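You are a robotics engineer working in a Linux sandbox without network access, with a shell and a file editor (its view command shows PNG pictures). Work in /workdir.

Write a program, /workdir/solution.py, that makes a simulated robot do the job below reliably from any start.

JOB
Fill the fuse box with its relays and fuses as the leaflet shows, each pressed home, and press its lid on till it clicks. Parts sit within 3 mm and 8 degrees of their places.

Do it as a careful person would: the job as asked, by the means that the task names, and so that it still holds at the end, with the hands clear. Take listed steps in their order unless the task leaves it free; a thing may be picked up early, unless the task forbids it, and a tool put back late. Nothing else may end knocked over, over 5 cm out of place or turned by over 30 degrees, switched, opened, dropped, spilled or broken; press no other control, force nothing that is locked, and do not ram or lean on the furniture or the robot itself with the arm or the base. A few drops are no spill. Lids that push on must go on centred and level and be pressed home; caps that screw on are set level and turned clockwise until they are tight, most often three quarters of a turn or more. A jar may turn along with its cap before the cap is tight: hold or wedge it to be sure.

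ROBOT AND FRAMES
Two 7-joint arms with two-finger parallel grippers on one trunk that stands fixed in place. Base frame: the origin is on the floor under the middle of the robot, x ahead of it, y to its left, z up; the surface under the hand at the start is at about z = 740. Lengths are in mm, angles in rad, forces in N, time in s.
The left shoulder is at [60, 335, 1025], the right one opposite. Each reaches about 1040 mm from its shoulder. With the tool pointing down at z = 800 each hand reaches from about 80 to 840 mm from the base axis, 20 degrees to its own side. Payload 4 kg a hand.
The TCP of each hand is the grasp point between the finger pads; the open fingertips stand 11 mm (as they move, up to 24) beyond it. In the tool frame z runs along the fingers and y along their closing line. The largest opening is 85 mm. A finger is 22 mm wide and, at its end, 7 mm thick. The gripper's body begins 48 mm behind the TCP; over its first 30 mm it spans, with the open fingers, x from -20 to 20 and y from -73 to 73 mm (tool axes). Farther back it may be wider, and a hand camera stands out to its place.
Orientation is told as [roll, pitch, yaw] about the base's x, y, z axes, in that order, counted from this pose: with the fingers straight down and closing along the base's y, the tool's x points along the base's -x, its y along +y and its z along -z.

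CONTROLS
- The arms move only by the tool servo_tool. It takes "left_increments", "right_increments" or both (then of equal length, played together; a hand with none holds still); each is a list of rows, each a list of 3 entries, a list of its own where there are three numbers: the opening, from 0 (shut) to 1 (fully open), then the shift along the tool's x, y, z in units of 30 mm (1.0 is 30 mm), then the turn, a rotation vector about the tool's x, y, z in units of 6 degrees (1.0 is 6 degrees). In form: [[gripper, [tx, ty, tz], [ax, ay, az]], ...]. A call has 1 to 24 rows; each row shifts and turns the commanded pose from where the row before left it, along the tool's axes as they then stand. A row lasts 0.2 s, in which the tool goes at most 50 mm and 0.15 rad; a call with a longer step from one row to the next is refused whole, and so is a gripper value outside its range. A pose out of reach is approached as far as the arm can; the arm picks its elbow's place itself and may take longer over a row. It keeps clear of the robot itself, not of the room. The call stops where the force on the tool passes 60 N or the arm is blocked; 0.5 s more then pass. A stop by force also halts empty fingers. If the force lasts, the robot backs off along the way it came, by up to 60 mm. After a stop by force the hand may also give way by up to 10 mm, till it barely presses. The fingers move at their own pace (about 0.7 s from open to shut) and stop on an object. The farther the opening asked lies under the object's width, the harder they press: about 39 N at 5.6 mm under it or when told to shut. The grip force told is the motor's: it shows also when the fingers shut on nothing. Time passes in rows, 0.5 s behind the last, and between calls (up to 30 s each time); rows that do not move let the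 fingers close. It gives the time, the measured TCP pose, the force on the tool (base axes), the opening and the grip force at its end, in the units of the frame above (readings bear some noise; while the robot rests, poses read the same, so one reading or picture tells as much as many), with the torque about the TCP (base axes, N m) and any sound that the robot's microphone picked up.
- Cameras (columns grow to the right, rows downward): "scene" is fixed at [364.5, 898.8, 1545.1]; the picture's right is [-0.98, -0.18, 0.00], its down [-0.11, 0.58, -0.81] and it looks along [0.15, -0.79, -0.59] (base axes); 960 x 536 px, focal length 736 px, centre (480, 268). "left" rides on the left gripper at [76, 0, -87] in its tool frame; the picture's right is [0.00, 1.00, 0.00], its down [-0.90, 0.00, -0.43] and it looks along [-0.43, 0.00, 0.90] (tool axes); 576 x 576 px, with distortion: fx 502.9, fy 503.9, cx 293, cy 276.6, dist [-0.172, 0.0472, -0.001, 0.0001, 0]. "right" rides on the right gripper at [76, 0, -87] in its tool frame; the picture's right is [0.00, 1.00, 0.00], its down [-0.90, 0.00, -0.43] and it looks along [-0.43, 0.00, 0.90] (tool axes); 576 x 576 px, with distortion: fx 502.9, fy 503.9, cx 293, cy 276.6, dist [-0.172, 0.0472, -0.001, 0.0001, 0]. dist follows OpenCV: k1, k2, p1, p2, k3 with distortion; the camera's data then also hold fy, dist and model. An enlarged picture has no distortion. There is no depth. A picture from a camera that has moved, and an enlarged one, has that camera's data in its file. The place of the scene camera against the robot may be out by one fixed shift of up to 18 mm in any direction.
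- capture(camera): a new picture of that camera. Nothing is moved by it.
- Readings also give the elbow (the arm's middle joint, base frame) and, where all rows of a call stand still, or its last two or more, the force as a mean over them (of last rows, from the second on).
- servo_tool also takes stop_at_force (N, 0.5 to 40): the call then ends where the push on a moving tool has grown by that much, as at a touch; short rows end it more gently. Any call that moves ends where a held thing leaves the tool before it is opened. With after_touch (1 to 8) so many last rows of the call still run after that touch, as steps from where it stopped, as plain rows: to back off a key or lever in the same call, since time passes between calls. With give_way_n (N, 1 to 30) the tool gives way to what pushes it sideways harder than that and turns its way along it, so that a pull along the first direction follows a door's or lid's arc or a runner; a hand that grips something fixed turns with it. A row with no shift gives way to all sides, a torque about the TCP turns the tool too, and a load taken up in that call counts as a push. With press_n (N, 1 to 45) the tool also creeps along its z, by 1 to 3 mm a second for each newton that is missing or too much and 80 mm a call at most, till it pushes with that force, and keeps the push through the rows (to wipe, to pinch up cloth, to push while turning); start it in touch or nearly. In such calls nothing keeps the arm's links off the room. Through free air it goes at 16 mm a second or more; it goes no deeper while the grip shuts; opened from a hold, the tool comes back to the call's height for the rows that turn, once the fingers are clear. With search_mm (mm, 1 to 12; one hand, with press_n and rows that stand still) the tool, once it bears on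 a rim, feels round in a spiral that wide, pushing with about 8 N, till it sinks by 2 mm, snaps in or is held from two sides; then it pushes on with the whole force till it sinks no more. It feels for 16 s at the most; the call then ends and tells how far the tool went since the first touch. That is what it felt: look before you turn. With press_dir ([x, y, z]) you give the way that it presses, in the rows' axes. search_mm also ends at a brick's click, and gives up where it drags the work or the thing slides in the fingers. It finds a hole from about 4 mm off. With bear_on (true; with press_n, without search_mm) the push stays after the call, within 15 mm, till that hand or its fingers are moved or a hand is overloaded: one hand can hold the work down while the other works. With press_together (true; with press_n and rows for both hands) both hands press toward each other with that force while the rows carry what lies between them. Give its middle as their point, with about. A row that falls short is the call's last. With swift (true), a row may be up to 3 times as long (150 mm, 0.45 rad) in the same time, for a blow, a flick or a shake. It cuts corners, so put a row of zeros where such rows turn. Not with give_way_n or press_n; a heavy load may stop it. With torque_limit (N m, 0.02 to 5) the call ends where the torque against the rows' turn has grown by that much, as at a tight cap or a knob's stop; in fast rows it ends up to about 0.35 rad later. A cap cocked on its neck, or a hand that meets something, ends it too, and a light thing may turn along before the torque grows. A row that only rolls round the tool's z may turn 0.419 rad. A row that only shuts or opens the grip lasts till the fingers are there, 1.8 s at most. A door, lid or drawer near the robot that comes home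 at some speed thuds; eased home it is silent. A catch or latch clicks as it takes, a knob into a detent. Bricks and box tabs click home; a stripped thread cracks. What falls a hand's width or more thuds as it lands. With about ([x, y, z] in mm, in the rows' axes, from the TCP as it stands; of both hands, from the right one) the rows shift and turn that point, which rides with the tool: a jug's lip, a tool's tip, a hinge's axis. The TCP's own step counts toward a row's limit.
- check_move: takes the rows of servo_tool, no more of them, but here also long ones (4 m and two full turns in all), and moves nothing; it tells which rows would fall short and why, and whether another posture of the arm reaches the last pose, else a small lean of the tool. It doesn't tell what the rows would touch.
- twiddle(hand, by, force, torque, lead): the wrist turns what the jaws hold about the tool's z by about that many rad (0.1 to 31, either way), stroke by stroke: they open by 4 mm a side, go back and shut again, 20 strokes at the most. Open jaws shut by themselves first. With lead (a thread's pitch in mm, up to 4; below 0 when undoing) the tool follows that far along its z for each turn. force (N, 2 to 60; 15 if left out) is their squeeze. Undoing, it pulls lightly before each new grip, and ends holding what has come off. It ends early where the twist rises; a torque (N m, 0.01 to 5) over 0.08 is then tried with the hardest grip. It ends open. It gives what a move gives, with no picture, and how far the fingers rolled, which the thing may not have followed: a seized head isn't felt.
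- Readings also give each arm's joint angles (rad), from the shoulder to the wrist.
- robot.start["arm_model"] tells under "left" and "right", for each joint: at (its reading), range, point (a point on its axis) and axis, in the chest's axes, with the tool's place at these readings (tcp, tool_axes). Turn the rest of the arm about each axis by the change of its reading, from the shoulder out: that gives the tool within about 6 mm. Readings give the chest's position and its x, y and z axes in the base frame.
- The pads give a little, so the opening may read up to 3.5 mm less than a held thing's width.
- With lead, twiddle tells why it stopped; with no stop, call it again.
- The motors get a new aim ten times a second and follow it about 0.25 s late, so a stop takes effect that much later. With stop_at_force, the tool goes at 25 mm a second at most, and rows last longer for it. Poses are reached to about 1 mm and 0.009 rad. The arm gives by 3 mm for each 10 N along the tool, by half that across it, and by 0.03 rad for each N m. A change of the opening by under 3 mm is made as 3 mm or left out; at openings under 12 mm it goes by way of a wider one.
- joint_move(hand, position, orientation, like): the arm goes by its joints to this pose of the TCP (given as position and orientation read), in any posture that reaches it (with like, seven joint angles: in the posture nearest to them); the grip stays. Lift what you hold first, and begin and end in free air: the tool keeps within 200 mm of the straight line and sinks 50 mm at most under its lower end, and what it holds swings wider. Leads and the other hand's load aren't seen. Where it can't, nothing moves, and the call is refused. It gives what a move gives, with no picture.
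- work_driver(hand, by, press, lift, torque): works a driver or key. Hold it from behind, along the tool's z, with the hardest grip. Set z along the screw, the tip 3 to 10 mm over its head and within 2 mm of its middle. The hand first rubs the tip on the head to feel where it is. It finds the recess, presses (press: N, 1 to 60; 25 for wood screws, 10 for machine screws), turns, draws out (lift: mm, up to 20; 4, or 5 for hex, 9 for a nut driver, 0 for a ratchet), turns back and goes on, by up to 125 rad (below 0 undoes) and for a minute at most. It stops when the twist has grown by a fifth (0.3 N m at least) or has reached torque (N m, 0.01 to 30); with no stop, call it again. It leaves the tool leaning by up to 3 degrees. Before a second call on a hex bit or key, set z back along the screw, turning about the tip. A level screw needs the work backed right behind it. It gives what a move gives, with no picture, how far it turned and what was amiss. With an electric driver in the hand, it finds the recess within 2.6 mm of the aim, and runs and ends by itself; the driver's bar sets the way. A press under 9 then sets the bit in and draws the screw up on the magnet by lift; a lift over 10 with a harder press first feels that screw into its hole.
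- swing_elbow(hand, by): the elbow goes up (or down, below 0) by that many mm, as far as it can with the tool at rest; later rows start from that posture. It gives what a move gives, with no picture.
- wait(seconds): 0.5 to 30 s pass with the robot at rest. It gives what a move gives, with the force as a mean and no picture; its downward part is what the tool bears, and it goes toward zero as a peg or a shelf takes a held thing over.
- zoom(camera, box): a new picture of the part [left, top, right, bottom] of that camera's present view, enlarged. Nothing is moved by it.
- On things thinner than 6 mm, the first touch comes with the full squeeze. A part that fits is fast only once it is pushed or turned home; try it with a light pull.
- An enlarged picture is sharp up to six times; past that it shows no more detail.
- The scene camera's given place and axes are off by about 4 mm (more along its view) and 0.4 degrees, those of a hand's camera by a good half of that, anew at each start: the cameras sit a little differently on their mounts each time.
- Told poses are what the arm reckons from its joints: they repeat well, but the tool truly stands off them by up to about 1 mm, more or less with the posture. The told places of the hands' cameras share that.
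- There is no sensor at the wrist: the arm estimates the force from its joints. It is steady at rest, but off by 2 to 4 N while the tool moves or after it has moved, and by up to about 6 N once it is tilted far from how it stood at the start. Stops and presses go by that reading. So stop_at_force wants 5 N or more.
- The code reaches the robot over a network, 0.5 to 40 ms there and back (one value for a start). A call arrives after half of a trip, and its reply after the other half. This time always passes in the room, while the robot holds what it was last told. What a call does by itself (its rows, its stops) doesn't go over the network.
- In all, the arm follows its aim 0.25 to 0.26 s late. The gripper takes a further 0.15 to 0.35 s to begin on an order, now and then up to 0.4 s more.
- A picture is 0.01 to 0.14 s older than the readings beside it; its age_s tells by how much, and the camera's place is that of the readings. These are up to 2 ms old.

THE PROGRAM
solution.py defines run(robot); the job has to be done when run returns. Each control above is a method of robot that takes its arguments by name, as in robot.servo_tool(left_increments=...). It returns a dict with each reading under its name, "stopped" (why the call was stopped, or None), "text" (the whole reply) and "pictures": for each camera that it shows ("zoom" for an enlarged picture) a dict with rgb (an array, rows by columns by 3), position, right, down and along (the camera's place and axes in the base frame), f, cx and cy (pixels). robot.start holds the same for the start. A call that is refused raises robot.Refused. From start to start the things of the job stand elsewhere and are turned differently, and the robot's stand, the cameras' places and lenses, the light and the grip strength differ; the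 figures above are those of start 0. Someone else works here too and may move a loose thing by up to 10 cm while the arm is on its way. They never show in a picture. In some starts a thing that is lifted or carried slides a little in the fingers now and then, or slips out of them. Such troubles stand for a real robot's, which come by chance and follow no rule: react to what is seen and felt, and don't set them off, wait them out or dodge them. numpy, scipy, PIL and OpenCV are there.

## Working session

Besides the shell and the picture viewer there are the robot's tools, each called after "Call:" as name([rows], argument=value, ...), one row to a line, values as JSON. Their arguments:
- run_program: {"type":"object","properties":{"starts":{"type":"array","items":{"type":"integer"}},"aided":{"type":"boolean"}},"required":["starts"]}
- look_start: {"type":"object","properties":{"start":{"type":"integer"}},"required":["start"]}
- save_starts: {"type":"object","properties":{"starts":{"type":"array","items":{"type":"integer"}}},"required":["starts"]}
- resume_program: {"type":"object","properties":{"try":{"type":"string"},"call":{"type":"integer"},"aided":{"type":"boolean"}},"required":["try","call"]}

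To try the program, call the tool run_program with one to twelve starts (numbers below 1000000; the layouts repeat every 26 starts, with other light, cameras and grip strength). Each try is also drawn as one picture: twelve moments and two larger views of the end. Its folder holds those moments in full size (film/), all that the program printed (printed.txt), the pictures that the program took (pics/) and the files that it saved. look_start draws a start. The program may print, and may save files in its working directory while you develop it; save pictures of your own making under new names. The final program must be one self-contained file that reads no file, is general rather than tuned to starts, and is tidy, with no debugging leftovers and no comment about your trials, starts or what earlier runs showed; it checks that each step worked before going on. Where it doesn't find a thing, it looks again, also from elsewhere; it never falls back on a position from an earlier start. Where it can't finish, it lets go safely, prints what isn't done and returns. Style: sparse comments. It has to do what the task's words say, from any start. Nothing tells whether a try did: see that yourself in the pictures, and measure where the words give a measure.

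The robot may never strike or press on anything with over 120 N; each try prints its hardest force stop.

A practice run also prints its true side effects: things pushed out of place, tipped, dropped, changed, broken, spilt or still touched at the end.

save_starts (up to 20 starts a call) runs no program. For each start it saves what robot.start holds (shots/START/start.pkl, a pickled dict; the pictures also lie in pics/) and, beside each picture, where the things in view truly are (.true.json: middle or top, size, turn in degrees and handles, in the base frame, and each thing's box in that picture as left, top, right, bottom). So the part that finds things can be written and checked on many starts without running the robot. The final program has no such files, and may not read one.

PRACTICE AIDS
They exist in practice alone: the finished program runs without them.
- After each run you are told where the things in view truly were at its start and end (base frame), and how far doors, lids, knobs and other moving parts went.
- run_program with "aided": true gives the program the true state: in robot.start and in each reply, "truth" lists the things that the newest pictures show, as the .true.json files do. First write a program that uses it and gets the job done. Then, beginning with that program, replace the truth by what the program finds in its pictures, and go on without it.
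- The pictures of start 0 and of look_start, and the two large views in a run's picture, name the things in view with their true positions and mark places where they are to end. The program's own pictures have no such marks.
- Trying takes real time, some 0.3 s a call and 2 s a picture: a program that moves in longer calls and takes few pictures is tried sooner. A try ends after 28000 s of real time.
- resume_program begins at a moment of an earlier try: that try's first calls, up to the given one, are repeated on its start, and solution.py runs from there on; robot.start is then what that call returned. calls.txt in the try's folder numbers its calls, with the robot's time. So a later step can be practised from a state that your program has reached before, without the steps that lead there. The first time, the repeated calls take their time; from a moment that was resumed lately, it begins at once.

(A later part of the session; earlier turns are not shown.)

```bash
cd /workdir; cat src/a_geometry.py src/c_view.py src/d_box.py
```

```text
"""Fills the fuse box with its relays and fuses and presses its lid on."""
import itertools
from contextlib import suppress
from dataclasses import dataclass, field
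from functools import cache, cached_property, partial

import cv2
import numpy as np
from scipy import ndimage
from scipy.spatial.transform import Rotation

X, Y, Z = np.eye(3)


# ---------------------------------------------------------------- geometry

def unit(v):
    v = np.asarray(v, float)
    return v / np.maximum(np.linalg.norm(v, axis=-1, keepdims=True), 1e-12)


def turn(vector):
    return Rotation.from_rotvec(vector).as_matrix()


def spin(axis, degrees):
    return turn(np.multiply.outer(np.radians(degrees), axis))


def turn_of(R):
    return Rotation.from_matrix(R).as_rotvec()


def angle(a, b):
    return np.degrees(np.arccos(np.clip(np.sum(unit(a) * unit(b), -1), -1, 1)))


def swing(a, b):
    """The least rotation that takes direction a to direction b."""
    return turn(unit(np.cross(a, b)) * np.radians(angle(a, b))[..., None])


def levelling(R):
    """The least rotation that sets one of these axes upright."""
    up = R[:, np.abs(R[2]).argmax()]
    return swing(up * np.sign(up[2]), Z)


def frame(z, x):
    z = unit(z)
    y = unit(np.cross(z, x))
    return np.stack([np.cross(y, z), y, z], -1)


@dataclass(eq=False)
class Pose:
    """One pose, or many along the first axis."""
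    p: np.ndarray
    R: np.ndarray = field(default_factory=lambda: np.eye(3))

    def __post_init__(self):
        many = np.broadcast_shapes(np.shape(self.p)[:-1], np.shape(self.R)[:-2])
        self.p, self.R = np.zeros((*many, 3)) + self.p, np.zeros((*many, 3, 3)) + self.R

    def __call__(self, points):
        return np.asarray(points, float) @ self.R.T + self.p

    def __matmul__(self, other):
        return Pose(np.einsum("...ij,...j", self.R, other.p) + self.p, self.R @ other.R)

    def __add__(self, shift):
        return Pose(self.p + shift, self.R)

    def __getitem__(self, which):
        return Pose(self.p[which], self.R[which])

    def inverse(self):
        return Pose(-np.einsum("...ji,...j", self.R, self.p), np.swapaxes(self.R, -1, -2))

    def back(self, distance):
        return self + self.R[..., 2] * -distance

    def nudged(self, step):
        return Pose(self.p + step[:3], turn(step[3:]) @ self.R)

    def turned(self, R, centre):
        return Pose(centre, R) @ (self + -centre)


def stack(poses):
    return Pose([pose.p for pose in poses], [pose.R for pose in poses])


def degrees_between(R, other):
    return np.degrees(np.arccos(np.clip((np.sum(R * other, (-1, -2)) - 1) / 2, -1, 1)))


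DOWN = np.diag([-1.0, 1.0, -1.0])
CORNERS = np.array(list(itertools.product((-1.0, 1.0), repeat=3)))


@dataclass
class Block:
    pose: Pose
    half: np.ndarray

    def corners(self):
        return self.pose(CORNERS * self.half)

    def at(self, pose):
        return Block(pose @ self.pose, self.half)

    def grown(self, margin):
        return Block(self.pose, self.half + margin)

    def distance(self, points):
        over = np.abs((points - self.pose.p) @ self.pose.R) - self.half
        return np.linalg.norm(np.maximum(over, 0), axis=-1) + np.minimum(over.max(-1), 0)

    def hit(self, origin, rays):
        """How far along each ray the block begins; infinite where the ray misses it."""
        start, enter, leave = (origin - self.pose.p) @ self.pose.R, -np.inf, np.inf
        for k in range(3):
            slope = rays @ self.pose.R[:, k] + 1e-12
            a, b = (-self.half[k] - start[k]) / slope, (self.half[k] - start[k]) / slope
            enter, leave = np.maximum(enter, np.minimum(a, b)), np.minimum(leave, np.maximum(a, b))
        return np.where((enter < leave) & (leave > 0), enter, np.inf)


def block(x, y, z):
    limits = np.array([x, y, z], float)
    return Block(Pose(limits.mean(1)), np.abs(limits[:, 1] - limits[:, 0]) / 2)


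def hidden(origin, points, blocks, slack=0.5):
    far = np.linalg.norm(points - origin, axis=-1)
    rays = (points - origin) / far[..., None]
    return np.any([b.hit(origin, rays) < far - slack for b in blocks] + [far < 0], 0)


def in_batches(function, poses, size=400):
    return np.concatenate([function(poses[k:k + size]) for k in range(0, len(poses.p), size)])


def gap(first, second, poses):
    """At least how far apart two sets of upright blocks are, with the second set at each of these poses."""
    if len(poses.p) > 400:
        return in_batches(partial(gap, first, second), poses)
    own = np.swapaxes(poses.R, 1, 2)
    axes = np.concatenate([0 * own + np.eye(3), own, np.cross(np.eye(3)[:, None], own[:, None]).reshape(-1, 9, 3)], 1)
    axes = unit(axes + 1e-7)
    (middle, radius), (other, reach) = (
        [(along @ np.array([b.pose.p for b in blocks]).T + shift).astype(np.float32),
         (np.abs(along) @ np.array([b.half for b in blocks]).T).astype(np.float32)]
        for blocks, along, shift in ((first, axes, 0), (second, axes @ poses.R, axes @ poses.p[..., None])))
    return (np.abs(middle[..., None] - other[:, :, None]) - radius[..., None] - reach[:, :, None]).max(1).min((1, 2))


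# ---------------------------------------------------------------- pictures

def sample(image, pixels):
    flat = np.asarray(pixels, np.float32).reshape(-1, 2)
    padded = np.resize(flat, (len(flat) // 1024 + 1, 1024, 2))
    values = cv2.remap(image, padded, None, cv2.INTER_LINEAR, borderMode=cv2.BORDER_REPLICATE)
    return values.reshape(-1, *image.shape[2:])[:len(flat)].reshape(*np.shape(pixels)[:-1], *image.shape[2:])


class View:
    def __init__(self, picture, arm):
        self.arm, self.rgb = arm, picture["rgb"]
        self.f, self.centre = picture["f"], np.array([picture["cx"], picture["cy"]]) - 0.5
        self.size = self.rgb.shape[0]
        self.tool = arm.pose
        self.fingers = [b.at(self.tool) for b in fingers(arm.width)]
        self.place()

    def place(self):
        self.camera = self.tool @ CAMERA @ Pose(self.arm.mount_error[:3], turn(self.arm.mount_error[3:]))

    @cached_property
    def open(self):
        """The part of the picture that the hand's own fingers leave free."""
        mask = np.zeros((self.size, self.size), np.uint8)
        mask[3:-3, 3:-3] = 1
        return mask * (1 - self.cover([b.grown(1) for b in self.fingers]))

    def cover(self, blocks):
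        mask = np.zeros((self.size, self.size), np.uint8)
        for b in blocks:
            pixels = np.clip(self.project(b.corners()), -3e4, 3e4)
            cv2.fillConvexPoly(mask, cv2.convexHull(np.round(pixels * 8).astype(np.int32)), 1, shift=3)
        return mask

    def project(self, points):
        v = (points - self.camera.p) @ self.camera.R
        return self.centre + self.f * v[..., :2] / np.maximum(v[..., 2:], 1e-3)

    def rays(self, pixels):
        xy = (np.asarray(pixels, float) - self.centre) / self.f
        return unit(np.concatenate([xy, np.ones_like(xy[..., :1])], -1) @ self.camera.R.T)

    def window(self, shape):
        """The rectangle of the picture that a block may cover, and the rays through it."""
        corners = shape.corners()
        pixels = self.project(corners)
        if ((corners - self.camera.p) @ self.camera.R[:, 2]).min() < 1:
            pixels = np.array([[0, 0], [self.size, self.size]])
        (left, top), (right, bottom) = (np.clip(ends, 0, self.size).astype(int) for ends in (pixels.min(0), pixels.max(0) + 2))
        return np.s_[top:bottom, left:right], self.rays(np.mgrid[left:right, top:bottom].T)

    def on_level(self, pixels, height):
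        rays = self.rays(pixels)
        return self.camera.p + rays * (height - self.camera.p[2]) / np.minimum(rays[..., 2:], -1e-3)

    def scale(self, point):
        """Pixels to the millimetre at a point."""
        return self.f / np.maximum((point - self.camera.p) @ self.camera.R[:, 2], 1)

    def shows(self, points, screens=()):
        return (sample(self.open, self.project(points)) > 0) & ~hidden(self.camera.p, points, screens)

    def edges(self, points, along, reach, bright=None):
        """Seeks edges within reach (mm) of points: gives each one's pixel, way across and contrast."""
        pixels = self.project(points)
        way = unit(self.project(points + 0.1 * along) - pixels)
        across = way[:, ::-1] * [-1, 1]
        span = max(2.0, reach * self.scale(points.mean(0)))
        steps = np.linspace(-span - 1, span + 1, 2 * int(min(span * 1.5, 24)) + 5)
        line = pixels[:, None] + across[:, None] * steps[:, None]
        tones = np.sqrt(cv2.GaussianBlur(self.rgb.astype(np.float32), (0, 0), 0.8) + 10)
        profile = np.mean([sample(tones, line + k * way[:, None]) for k in (-1.5, 0, 1.5)], 0)
        slope = profile[:, 2:] - profile[:, :-2]
        if bright is None:
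            slope = np.linalg.norm(slope, axis=-1)
        else:
            sense = np.sign(np.sum((self.project(points + 0.1 * bright) - pixels) * across, -1))
            slope = np.maximum(slope.max(-1) * (sense[:, None] > 0), -slope.min(-1) * (sense[:, None] < 0)).clip(0)
        steps, rows = steps[1:-1], np.arange(len(points))
        peaks = slope[:, 1:-1] * (slope[:, 1:-1] >= np.maximum(slope[:, :-2], slope[:, 2:]))
        best = 1 + np.argmax(np.sqrt(peaks) * np.exp(-0.5 * (steps[1:-1] / span) ** 2), 1)
        a, b, c = (slope[rows, best + k] for k in (-1, 0, 1))
        offset = steps[best] + (steps[1] - steps[0]) * np.clip(0.5 * (a - c) / np.minimum(a - 2 * b + c, -1e-6), -1, 1)
        return pixels + across * offset[:, None], way, peaks[rows, best - 1]

    def planes(self, pixels, way):
        return unit(np.cross(self.rays(pixels), self.rays(pixels + way)))


def view_pose(target, azimuth, incline, distance, roll=0.0):
    """The tool pose whose camera faces the target, which shows above the fingers."""
    ray = spin(Z, azimuth) @ spin(Y, -incline) @ -Z
    R = frame(ray, spin(Z, azimuth) @ Y) @ spin(Z, roll) @ spin(X, -7)
    return Pose(target - distance * ray, R) @ CAMERA.inverse()


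def solve(jacobian, misses, weights, prior_misses, prior_spread):
    """One weighted least-squares step with a Gaussian prior."""
    stiffness = np.diag(1 / np.square(prior_spread)) if np.ndim(prior_spread) == 1 else np.linalg.inv(prior_spread)
    weighted = jacobian.T * weights
    return -np.linalg.solve(weighted @ jacobian + stiffness, weighted @ misses + stiffness @ prior_misses)


def gap_between(pose, other):
    return np.r_[pose.p - other.p, turn_of(pose.R @ other.R.T)]


# ---------------------------------------------------------------- the kit

# Kit frame: the middle of the fuse box's top, x to the rear. Rectangles are given by middle and size.
BOX_TOP, HOLDER_LEVEL, BOARD_LEVEL, TABLE_LEVEL = 784.0, -19.0, -36.0, -44.0
MARKS = ([(-60.5, y, 3.5, 14) for y in range(-75, 76, 25)] + [(-13, y, 1.8, 12) for y in (-76, 76)]
         + [(27.5, y, 1.8, 22) for y in (-66, -22, 22, 66)])
POCKETS = ([(64.3, y, 24, 20) for y in (168, 218, 268, 318)] + [(6.25, y, 10, 30) for y in (248, 286, 324)]
           + [(6.25, y, 20, 10.5) for y in (166, 206)])
SMALL_POCKETS = [(-51.7, y, 20, 6) for y in range(160, 329, 28)]
BOARD = block((-104, 115), (-352.5, 352.5), (TABLE_LEVEL, BOARD_LEVEL))
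BOARD_LABEL = block((-101.5, -89.5), (241, 346), (BOARD_LEVEL - 1, BOARD_LEVEL + 0.1))
HOLDER = block((-74, 88.5), (145, 345), (BOARD_LEVEL, HOLDER_LEVEL))
FUSE_BOX = [block((-65, 65), (-95, 95), (-10, 0)), block((-69, 69), (-99, 99), (BOARD_LEVEL, -10))]
FITTINGS = ([block((53 * i, 76 * i), (84 * j, 107 * j), (BOARD_LEVEL, -28)) for i in (-1, 1) for j in (-1, 1)]
            + [block((69, 82), (-38, -24), (-27, -13))])


def outline(rectangles, level=0.0, pitch=1.5, bright=1):
    """Points on the edges of flat rectangles, with the way along each edge and the way to its bright side."""
    rows = []
    for x, y, dx, dy in rectangles:
        for inward, along, depth, length in ((X, Y, dx, dy), (Y, X, dy, dx)):
            count = int((length - 1.5) / pitch) + 1
            for side, s in itertools.product((-1, 1), (np.arange(count) - (count - 1) / 2) * pitch):
                rows.append([[x, y, level] + along * s - side * inward * depth / 2, along, side * bright * inward])
    return np.array(rows).transpose(1, 0, 2)


MARK_EDGES = outline(MARKS)
HOLDER_EDGES = np.hstack([outline(POCKETS, HOLDER_LEVEL, 4, -1),
                          outline([(*HOLDER.pose.p[:2], *2 * HOLDER.half[:2])], HOLDER_LEVEL, 6)])


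def flatten(view, pose, x, y):
    """The picture laid out on the xy plane of a pose, and where it is in sight."""
    points = pose(np.stack(np.meshgrid(x, y, 0, indexing="ij"), -1)[:, :, 0])
    pixels = view.project(points)
    return sample(view.rgb, pixels).astype(np.float32), sample(view.open, pixels) > 0


def mark_pattern(x, y):
    pattern = np.zeros((len(x), len(y)), np.float32)
    for mx, my, dx, dy in MARKS:
        pattern += np.outer(np.clip(dx / 2 + 0.5 - np.abs(x - mx), 0, 1), np.clip(dy / 2 + 0.5 - np.abs(y - my), 0, 1))
    return cv2.GaussianBlur(pattern, (0, 0), 1)


def match_box(view, guess, reach, turns=(0,), depths=(0,)):
    """Slides the pattern of marks over the picture: gives the likeness and the pose."""
    pattern = mark_pattern(np.arange(-64, 65), np.arange(-92, 93))
    found = []
    for degrees, depth in itertools.product(turns, depths):
        pose = Pose(guess.p + depth * unit(guess.p - view.camera.p), guess.R @ spin(Z, degrees))
        image, seen = flatten(view, pose, np.arange(-64 - reach, 65 + reach), np.arange(-92 - reach, 93 + reach))
        light = image.max(-1)
        light = np.where(seen, light, np.percentile(light, 25)).astype(np.float32)
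        light = cv2.morphologyEx(light, cv2.MORPH_OPEN, np.ones((1, 9)))
        _, likeness, _, (j, i) = cv2.minMaxLoc(cv2.matchTemplate(light, pattern, cv2.TM_CCOEFF_NORMED))
        found.append((likeness, pose @ Pose([i - reach, j - reach, 0])))
    return max(found, key=lambda f: f[0])


def sight(view, pose, edges, reach, screens=()):
    """The points of these edges that show clearly, and the planes (camera frame) in which they are seen."""
    points, along, bright = edges[:, view.shows(pose(edges[0]), screens)]
    if len(points) < 12:
        return np.zeros((0, 3)), np.zeros((0, 3))
    pixels, way, contrast = view.edges(pose(points), along @ pose.R.T, reach, bright @ pose.R.T)
    clear = contrast > 0.4 * np.median(contrast) + 0.2
    return points[clear], view.planes(pixels[clear], way[clear]) @ view.camera.R


def fit_edges(views, edges, guess, spread, reaches, screens=()):
    """The pose near the guess that puts the edges where the pictures show them, and the share that agrees."""
    pose = guess
    for reach in reaches:
        sightings = [sight(view, pose, edges, reach, screens) for view in views]
        points = np.vstack([s[0] for s in sightings])
        planes = np.vstack([s[1] @ view.camera.R.T for s, view in zip(sightings, views)])
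        eyes = np.repeat([view.camera.p for view in views], [len(s[0]) for s in sightings], 0)
        for _ in range(3):
            world = pose(points)
            misses = np.sum(planes * (world - eyes), -1)
            weights = 4 / (1 + (misses / (0.3 * reach)) ** 2)
            pose = pose.nudged(solve(np.c_[planes, np.cross(world - pose.p, planes)], misses, weights,
                                     gap_between(pose, guess), spread))
    return pose, np.sum(np.abs(misses) < 0.5 * reach) / edges.shape[1]


def calibrate(views, kit):
    """Finds the kit and how each camera sits on its mount from pictures of the marks and the holder."""
    edges = np.hstack([MARK_EDGES, HOLDER_EDGES])
    seen = {}
    for view in views:
        if view.shows(kit(MARK_EDGES[0])).mean() > 0.5 and angle(view.camera.p - kit.p, Z) < 52:
            guess = match_box(view, kit, 14, (-0.7, 0, 0.7), range(-8, 9, 2))[1]
            pose, share = fit_edges([view], MARK_EDGES, guess, np.r_[3, 3, 3, [0.02] * 3], (1.6, 1.2, 0.8))
            if share > 0.4:
                seen[view] = sight(view, pose, MARK_EDGES, 0.6)
    arms = sorted({view.arm for view in views}, key=lambda arm: arm.name)
    if any(sum(view.arm is arm for view in seen) < 2 for arm in arms):
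        raise Trouble("the marks on the fuse box are not clear enough")
    level = Pose(kit.p, frame(Z, kit.R[:, 0]))
    spread = np.r_[50, 50, 0.25, 2e-4, 2e-4, 1, [1.4, 1.4, 3.5, 0.003, 0.003, 0.003] * len(arms)]
    for reach in (9, 9, 3, 2, 1.5, 1, 1):
        rows, misses, weights = [], [], []
        for view in views:
            points, planes = seen.get(view, (np.zeros((0, 3)),) * 2)
            if reach < 9:
                more = sight(view, kit, edges if reach < 2 else HOLDER_EDGES, reach, [b.at(kit) for b in FUSE_BOX])
                points, planes = more if reach < 2 else (np.vstack([points, more[0]]), np.vstack([planes, more[1]]))
            world, planes, first = kit(points), planes @ view.camera.R.T, 6 + 6 * arms.index(view.arm)
            row = np.zeros((len(points), len(spread)))
            row[:, :6] = np.c_[planes, np.cross(world - kit.p, planes)]
            row[:, first:first + 6] = -np.c_[planes @ view.camera.R, np.cross(world - view.camera.p, planes) @ view.camera.R]
            rows.append(row)
            misses.append(np.sum(planes * (world - view.camera.p), -1))
            weights.append(60 / (100 + len(points)) / (1 + (misses[-1] / (0.6 * reach)) ** 2))
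        mounts = [arm.mount_error for arm in arms]
        step = solve(np.vstack(rows), np.concatenate(misses), np.concatenate(weights),
                     np.concatenate([gap_between(kit, level)] + mounts), spread)
        kit = kit.nudged(step[:6])
        for k, arm in enumerate(arms):
            arm.mount_error = arm.mount_error + step[6 + 6 * k:12 + 6 * k]
        for view in views:
            view.place()
    DEBUG("calibration", kit.p, turn_of(kit.R) * 1e3, [(a.name[0], a.mount_error * [1, 1, 1, 1e3, 1e3, 1e3]) for a in arms], np.array([np.median(abs(m)) for m in misses if len(m)]))
    return kit
```

```bash
cd /workdir; cat src/e_parts.py
```

```text
# ---------------------------------------------------------------- the parts

@dataclass(eq=False)
class Kind:
    """A part's frame lies in the middle of its body and is turned like the kit's once it is seated."""
    name: str
    half: np.ndarray
    pin_length: float = 0.0
    pins: tuple = ()
    sunk: float = 0.0
    mark: tuple = ()
    trim: str = "metal"

    @cached_property
    def blocks(self):
        ends = np.array([np.array([x, y, 0]) + side * way * width / 2 for x, y, way, width in self.pins for side in (-1, 1)])
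        body = Block(Pose([0, 0, 0]), self.half)
        if not self.pins:
            return [body, LID_HANDLE]
        low, high = ends.min(0) - 0.4, ends.max(0) + 0.4
        return [body, block((low[0], high[0]), (low[1], high[1]), (-self.half[2] - self.pin_length, -self.half[2]))]

    @cached_property
    def skin(self):
        """Points all over the body and the pins."""
        grid = np.stack(np.meshgrid(*[np.linspace(-1, 1, int(20 * h / self.radius) + 3) for h in self.half]), -1).reshape(-1, 3)
        pins = [np.array([x, y, -self.half[2] - t * self.pin_length]) + way * s * width
                for x, y, way, width in self.pins for t in (0.3, 0.6, 1) for s in (-0.45, 0, 0.45)]
        return np.vstack([grid[np.abs(grid).max(1) == 1] * self.half] + pins)

    @cached_property
    def hull(self):
        """27 points of the body, then the corners of the pins or the handle."""
        return np.vstack([np.array(list(itertools.product((-1, 0, 1), repeat=3))) * self.half, self.blocks[-1].corners()])

    @cached_property
    def likenesses(self):
        """The turns that leave the body looking much the same."""
        turns = Rotation.create_group("O").as_matrix().round()
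        return turns[np.abs(np.abs(turns) @ self.half - self.half).max(1) < 1.6]

    @property
    def radius(self):
        return np.linalg.norm(self.half)


CUBE = Kind("cube relay", np.array([14, 14, 12.5]), 11, ((8, 0, Y, 6.3), (0, 8.4, X, 6.3), (0, -8.4, X, 6.3), (-8, 0, X, 6.3)),
            mark=(-11.2, 0, 2.7, 23))
SLIM = Kind("slim relay", np.array([11.5, 7.5, 12.5]), 11,
            ((7.15, 4.15, X, 4.8), (7.15, -4.15, X, 4.8), (1.2, 0, Y, 6.3), (-6.5, 0, X, 6.3)), mark=(-8.7, 0, 2.7, 10.4))
LARGE = Kind("large fuse", np.array([4.5, 14.5, 10.8]), 12.7, ((0, 8.1, Y, 8), (0, -8.1, Y, 8)), sunk=4.6)
SMALL = Kind("small fuse", np.array([9.55, 2.55, 6.15]), 6.5, ((4.7, 0, X, 5.2), (-4.7, 0, X, 5.2)), sunk=2.9)
LID = Kind("lid", np.array([68.5, 98.5, 20.5]), sunk=10, mark=(-37.5, 0, 20, 70.5), trim="yellow")
LID_HANDLE = block((-9, 9), (-28, 28), (20.5, 34.5))

# The leaflet's steps: kind, colour and place on the fuse box.
STEPS = [[(CUBE, colour, 43.2, y) for colour, y in zip(("black", "dark green", "black", "grey"), (66, 22, -22, -66))],
         [(SLIM, "blue", 0.2, 76), (SLIM, "brown", 0.2, -76)],
         [(LARGE, "orange", 0.2, 40), (LARGE, "red", 0.2, 0), (LARGE, "green", 0.2, -40)],
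         [(SMALL, colour, -38.8, y) for colour, y in
          zip(("red", "blue", "yellow", "white", "red", "purple", "blue"), range(75, -76, -25))]]


@dataclass(eq=False)
class Part:
    kind: Kind
    colour: str
    place: tuple = (0, 0)
    pose: Pose = None
    match: float = 0.0
    lead: float = 0.0
    lost: bool = False
    seated: bool = False

    def blocks(self, pose=None):
        return [b.at(pose or self.pose) for b in self.kind.blocks]

    def __str__(self):
        return f"{self.colour} {self.kind.name}"


# ---------------------------------------------------------------- colours

# Colour (the table's green is 1), the usual spread of its shading, the share in deep shade and the share in glare.
PAINTS = {"black": ((0.34, 0.34, 0.35), 0.25, 0.4, 0.05), "grey": ((0.95, 0.97, 1.0), 0.13, 0.5, 0.05),
          "dark green": ((0.31, 0.71, 0.47), 0.15, 0.5, 0.2), "green": ((0.31, 1.04, 0.5), 0.15, 0.4, 0.3),
          "blue": ((0.35, 0.67, 1.22), 0.15, 0.4, 0.3), "brown": ((0.77, 0.52, 0.37), 0.15, 0.4, 0.2),
          "orange": ((1.45, 0.8, 0.22), 0.15, 0.4, 0.3), "red": ((1.3, 0.33, 0.3), 0.15, 0.4, 0.3),
          "yellow": ((1.44, 1.23, 0.24), 0.15, 0.4, 0.3), "purple": ((0.9, 0.5, 1.15), 0.15, 0.4, 0.3),
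          "white": ((1.46, 1.44, 1.39), 0.13, 0.3, 0.2), "metal": ((1.42, 1.39, 1.35), 0.3, 0.5, 0.1),
          "table": ((0.83, 1.0, 0.895), 0.13, 0.2, 0.0), "board": ((0.36, 0.58, 0.86), 0.18, 0.3, 0.03),
          "holder": ((1.33, 1.33, 1.33), 0.14, 0.1, 0.0), "plain": ((1.1, 1.1, 1.11), 0.3, 0.6, 0.0),
          "shade": ((0.55, 0.57, 0.6), 0.3, 0.4, 0.0)}
PAINT_NAMES = list(PAINTS) + ["any"]
GRID = (140, 140, 36)


def colour_cells(rgb):
    r, g, b = np.moveaxis(rgb, -1, 0)
    index = [(r - g + 1.2) / 0.02, ((r + g) / 2 - b + 1.2) / 0.02, (r + g + b) / 0.18]
    return np.ravel_multi_index([i.astype(np.int32) for i in index], GRID, mode="clip").astype(np.int32)


@cache
def palette():
    """For each paint, how likely each colour cell is."""
    rng, count, table = np.random.default_rng(0), 200_000, np.zeros((len(PAINT_NAMES), np.prod(GRID)), np.float32)
    for row, (colour, spread, shaded, glaring) in zip(table, PAINTS.values()):
        shade = np.where(rng.random(count) < shaded, rng.uniform(0.3, 1, count), np.abs(rng.normal(1, spread, count)))
        glare = rng.exponential(0.025, count) * glaring + (rng.random(count) < glaring) * rng.exponential(0.7, count) ** 2
        lit = (np.outer(shade, colour) * rng.normal(1, 0.017 if spread < 0.3 else 0.03, (count, 3))) ** 2.2 + glare[:, None]
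        seen = np.minimum(lit ** (1 / 2.2), rng.uniform(1.4, 2.1, (count, 1))) + rng.normal(0, 0.012, (count, 3))
        counts = np.bincount(colour_cells(seen), minlength=np.prod(GRID)).reshape(GRID).astype(np.float32)
        row += (0.95 * ndimage.gaussian_filter(counts, 0.7) + 0.05 * ndimage.gaussian_filter(counts, 2.5)).ravel() / count
    table[-1] = table[:-1].mean(0)
    return table


class Reading:
    """A picture set against the known scenery: what each pixel should show, and how likely its colour is there."""

    def __init__(self, view, scenery):
        self.view, self.level = view, 1.0
        names = np.full((view.size, view.size), PAINT_NAMES.index("any"), np.uint8)
        self.depth = np.full(names.shape, 5000, np.float32)
        for shape, paint in scenery:
            window, rays = view.window(shape)
            depth = shape.hit(view.camera.p, rays)
            nearer = depth < self.depth[window]
            names[window][nearer], self.depth[window][nearer] = PAINT_NAMES.index(paint), depth[nearer]
        rgb = self.colours()
        plain = {paint: rgb[::4, ::4][((names == PAINT_NAMES.index(paint)) & (view.open > 0))[::4, ::4]]
                 for paint in ("table", "board", "holder")}
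        levels = np.concatenate([pixels.sum(-1) / sum(PAINTS[paint][0]) for paint, pixels in plain.items()])
        self.level = float(np.percentile(levels, 60) if len(levels) > 1500 else 1.1 * np.mean(rgb))
        self.table, self.cells = plain["table"] / self.level, colour_cells(rgb / self.level)
        slack = int(np.clip(1.1 * view.f / np.median(self.depth), 1, 12))
        self.usual = np.max([palette()[np.roll(names, shift, (0, 1)), self.cells]
                             for shift in ((0, 0), (slack, slack), (slack, -slack), (-slack, slack), (-slack, -slack))], 0)

    def colours(self, window=np.s_[:, :]):
        rgb = cv2.GaussianBlur(self.view.rgb[window].astype(np.float32), (0, 0), 0.7)
        return rgb / self.level / (1 + (self.view.arm.cast - 1) * np.clip((255 - rgb.min(-1, keepdims=True)) / 50, 0, 1))

    def favour(self, paint, against=None, window=np.s_[:, :]):
        """From -1 to 1: how much better the paint explains each pixel than the scenery does."""
        cells = self.cells[window]
        usual = self.usual[window] if against is None else palette()[PAINT_NAMES.index(against), cells]
        own = palette()[PAINT_NAMES.index(paint), cells] + 2e-7
        usual = np.minimum(usual, 1.5e-3) if paint in ("white", "grey") else usual
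        odds = own / (usual + 0.3 * palette()[-1, cells] + 2e-7)
        return np.tanh(np.log(odds) / 2.5) * self.view.open[window]


# ---------------------------------------------------------------- finding a part's pose

@cache
def body_samples(kind):
    """Points on the three faces and nine edges that show from the side of +x, +y and +z."""
    nodes, shares = np.polynomial.legendre.leggauss(4)
    faces, edges = [], []
    for i, j, k in ((0, 1, 2), (1, 2, 0), (2, 0, 1)):
        u, v, w = np.eye(3)[[i, j, k]]
        faces += [[*kind.half * (u + a * v + b * w), i, p * q * kind.half[j] * kind.half[k]]
                  for (a, p), (b, q) in itertools.product(zip(nodes, shares), repeat=2)]
        edges += [[*(kind.half - 0.2) * (t * u + a * v + b * w), i, kind.half[i] / 3 * (0.6 if a == b else 1)]
                  for a, b in ((1, 1), (1, -1), (-1, 1)) for t in np.linspace(-0.8, 0.8, 6)]
    return np.array(faces, np.float32), np.array(edges, np.float32)


@cache
def trim_samples(kind):
    """Points on the faces and edges of the pins and of the mark on the head."""
    faces, edges, length = [], [], kind.pin_length
    for x, y, way, width in kind.pins:
        root, axis = np.array([x, y, -kind.half[2]]), int(way[1])
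        for t in (0.2, 0.5, 0.75):
            faces += [[*root + way * s * width - Z * t * length, 1 - axis, width * length / 6] for s in (-0.25, 0.25)]
            edges += [[*root + way * s * width - Z * t * length, 2, length / 4] for s in (-0.5, 0.5)]
        edges.append([*root - Z * length, axis, width / 2])
    if kind.mark:
        x, _, depth, width = kind.mark
        for y in np.linspace(-0.4, 0.4, 5) * width:
            faces.append([x, y, kind.half[2] + 0.05, 2, 0.6 * depth * width])
            edges += [[x + s * depth, y, kind.half[2] + 0.05, 1, width / 5] for s in (-0.5, 0.5)]
    return np.array(faces, np.float32), np.array(edges, np.float32)


def edge_field(rgb, blur):
    """Thin edges, each given as twice the angle that it runs at."""
    tones = cv2.GaussianBlur(np.sqrt(rgb + 0.1), (0, 0), 0.9) * 300
    dx, dy = (cv2.Sobel(tones, cv2.CV_32F, *order) for order in ((1, 0), (0, 1)))
    strength = np.sqrt(np.sum(dx ** 2 + dy ** 2, -1))
    grain = np.median(strength) + 4
    thin = cv2.Canny(dx.astype(np.int16), dy.astype(np.int16), grain, 1.5 * grain, L2gradient=True) > 0
    field = np.dstack([np.sum(dy ** 2 - dx ** 2, -1), -2 * np.sum(dx * dy, -1)])
    field *= (thin / (strength ** 2 + (4 * grain) ** 2))[..., None]
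    return cv2.GaussianBlur(field, (0, 0), blur) * 2.5 * blur


class Evidence:
    """Patches of several pictures about one place, to judge poses of a part by."""

    def __init__(self, readings, part, place, sharpness, others=()):
        self.kind = kind = part.kind
        reach = kind.radius * 1.25 + kind.pin_length + 6
        size = int(2 * reach * sharpness)
        self.fills, self.lines = (np.zeros((len(readings) * size, size, n), np.float32) for n in (4, 3))
        self.matrices, self.eyes = [], []
        for reading in readings:
            view = reading.view
            zoom = sharpness / view.scale(place)
            warp = np.c_[zoom * np.eye(2), size / 2 - zoom * view.project(place)]
            window = view.window(Block(Pose(place, view.camera.R), np.array([reach + 2, reach + 2, 0])))[0]
            if view.open[window].size == 0 or not view.shows(place + CORNERS * kind.half.min()).any():
                continue
            local = warp + np.c_[np.zeros((2, 2)), zoom * np.array([window[1].start, window[0].start])]

            def cut(image, how=cv2.INTER_LINEAR, border=cv2.BORDER_CONSTANT):
                image = cv2.GaussianBlur(image, (0, 0), 0.4 / zoom) if zoom < 0.7 and how != cv2.INTER_NEAREST else image
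                return cv2.warpAffine(image, local, (size, size), flags=how, borderMode=border)

            depth, taken = reading.depth.copy(), np.zeros(reading.depth.shape, bool)
            for shape in others:
                area, rays = view.window(shape)
                hit = shape.hit(view.camera.p, rays)
                taken[area] |= np.isfinite(hit)
                depth[area] = np.minimum(depth[area], hit)
            maps = [reading.favour(part.colour, None, window), reading.favour(kind.trim, None, window),
                    reading.favour(kind.trim, part.colour, window)]
            maps = cut(np.dstack([np.where(taken[window], np.minimum(m, 0), m) for m in maps]))
            free = cut(view.open[window].astype(np.float32), cv2.INTER_NEAREST)
            edges = edge_field(cut(reading.colours(window), cv2.INTER_CUBIC, cv2.BORDER_REPLICATE).clip(0), 1.7) * free[..., None]
            depth = cut(depth[window], cv2.INTER_NEAREST) * free
            for atlas, layer in ((self.fills, cv2.GaussianBlur(maps, (0, 0), 1.5)), (self.lines, edges)):
                atlas[len(self.eyes) * size:][1:size - 1, 1:-1] = np.dstack([layer, depth])[1:-1, 1:-1]
            lens = np.r_[warp, [[0, 0, 1]]] @ np.array([[view.f, 0, view.centre[0]], [0, view.f, view.centre[1]], [0, 0, 1]])
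            self.matrices.append(lens @ view.camera.R.T)
            self.eyes.append(view.camera.p)
        self.size, self.sharpness, self.count = size, sharpness, len(self.eyes)
        self.matrices, self.eyes = np.array(self.matrices), np.array(self.eyes)
        self.usual = 40 * np.prod(kind.half) ** (2 / 3) * self.count

    def look_up(self, atlas, axes, origin, eye, points):
        x, y, z = np.moveaxis((axes.reshape(-1, 3) @ points.T).reshape(*origin.shape, -1) + origin[..., None], 2, 0)
        rows = np.clip(y / z, 0, self.size - 1) + np.arange(self.count, dtype=np.float32)[:, None] * self.size
        values = cv2.remap(atlas, (x / z).reshape(len(x), -1), rows.reshape(len(x), -1), cv2.INTER_LINEAR).reshape(*x.shape, -1)
        far = np.linalg.norm(eye, axis=-1, keepdims=True)
        return values, values[..., -1] > far - (eye / far) @ points.T - 1.5

    def match(self, pose):
        got, most = self.tally(pose.p[None], pose.R[None], True)
        return float(got[0] / max(most[0], 0.1 * self.usual))

    def score(self, p, R, trim, penalty, bar=0.0):
        got = in_batches(lambda poses: self.tally(poses.p, poses.R, trim, bar)[0], Pose(p, R), 200)
        return got / self.usual - penalty(p, R)

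    def tally(self, p, R, trim, bar=0.0):
        """Per pose: the evidence for it and the evidence that a perfect match would give."""
        half = self.kind.half.astype(np.float32)
        eye = np.einsum("nvi,nij->nvj", self.eyes - p[:, None], R).astype(np.float32)
        axes = (self.matrices @ R[:, None]).astype(np.float32)
        origin = np.einsum("vij,nvj->nvi", self.matrices, p[:, None] - self.eyes).astype(np.float32)
        du, dv = np.moveaxis((axes[:, :, :2] - (origin[..., :2] / origin[..., 2:])[..., None] * axes[:, :, 2:]), 2, 0)
        square = du ** 2 + dv ** 2 + 1e-6
        cos, sin, stretch = (du ** 2 - dv ** 2) / square, 2 * du * dv / square, np.sqrt(square) / origin[..., 2:] / self.sharpness
        facing = np.abs(eye) / np.linalg.norm(eye, axis=-1, keepdims=True)
        per_length = 0.4 * np.sqrt(np.prod(half) ** (2 / 3) * 4)
        got, most = 0, 0
        sets = [(body_samples(self.kind), axes * np.sign(eye)[:, :, None], np.abs(eye))]
        for k, ((faces, edges), mirrored, sight_from) in enumerate(sets + ([(trim_samples(self.kind), axes, eye)] if trim else [])):
            values, clear = self.look_up(self.fills, mirrored, origin, sight_from, faces[:, :3])
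            area, fill = facing[..., faces[:, 3].astype(int)] * faces[:, 4], values[..., k]
            if k:
                before, behind = self.body_along(eye, faces[:, :3])
                area, fill = area * ~before, np.where(behind, values[..., 2], fill) - 0.25
            got += np.sum(area * np.where(clear, fill, np.maximum(fill, 0)), (1, 2))
            most += np.sum(area * np.where(clear, 1, np.maximum(fill, 0)), (1, 2))
            values, clear = self.look_up(self.lines, mirrored, origin, sight_from, edges[:, :3])
            axis = edges[:, 3].astype(int)
            length = per_length * stretch[..., axis] * edges[:, 4] * clear
            if k:
                length *= 0.5 * ~self.body_along(eye, edges[:, :3])[0]
            got += np.sum(length * (values[..., 0] * cos[..., axis] + values[..., 1] * sin[..., axis] - 0.15), (1, 2))
            most += np.sum(length * 0.6, (1, 2))
            got -= 0 if k else bar * most
        return got, most

    def body_along(self, eye, points):
        """Whether the body lies before and whether it lies behind each point, as seen from the eye."""
        inverse = 1 / (eye[:, :, None] + 1e-6)
        a, b = (-self.kind.half - points) * inverse, (self.kind.half - points) * inverse
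        enter, leave = np.minimum(a, b).max(-1), np.maximum(a, b).min(-1)
        return (enter < leave) & (enter > 0), (enter < leave) & (enter <= 0)


def evolve(score, p, R, schedule, rng, freedom=1):
    """Moves each of the best poses toward the best of its random neighbours, round after round."""
    shares = unit(np.log(8.5 / np.arange(1, 9))) ** 2
    for keep, shift, twist in schedule:
        if keep < len(p):
            best = np.argsort(-score(p, R))[:keep]
            p, R = p[best], R[best]
        steps = rng.normal(size=(len(p), 16, 6)) * np.repeat([shift, twist], 3) * freedom
        steps = np.concatenate([steps, -steps, 0 * steps[:, :1]], 1)
        marks = score((p[:, None] + steps[..., :3]).reshape(-1, 3),
                      turn(steps[..., 3:].reshape(-1, 3)) @ np.repeat(R, 33, 0)).reshape(len(p), -1)
        step = shares @ np.take_along_axis(steps, np.argsort(-marks, 1)[:, :8, None], 1)
        p, R = p + step[:, :3], turn(step[:, 3:]) @ R
    order = np.argsort(-score(p, R))
    return p[order], R[order]
```

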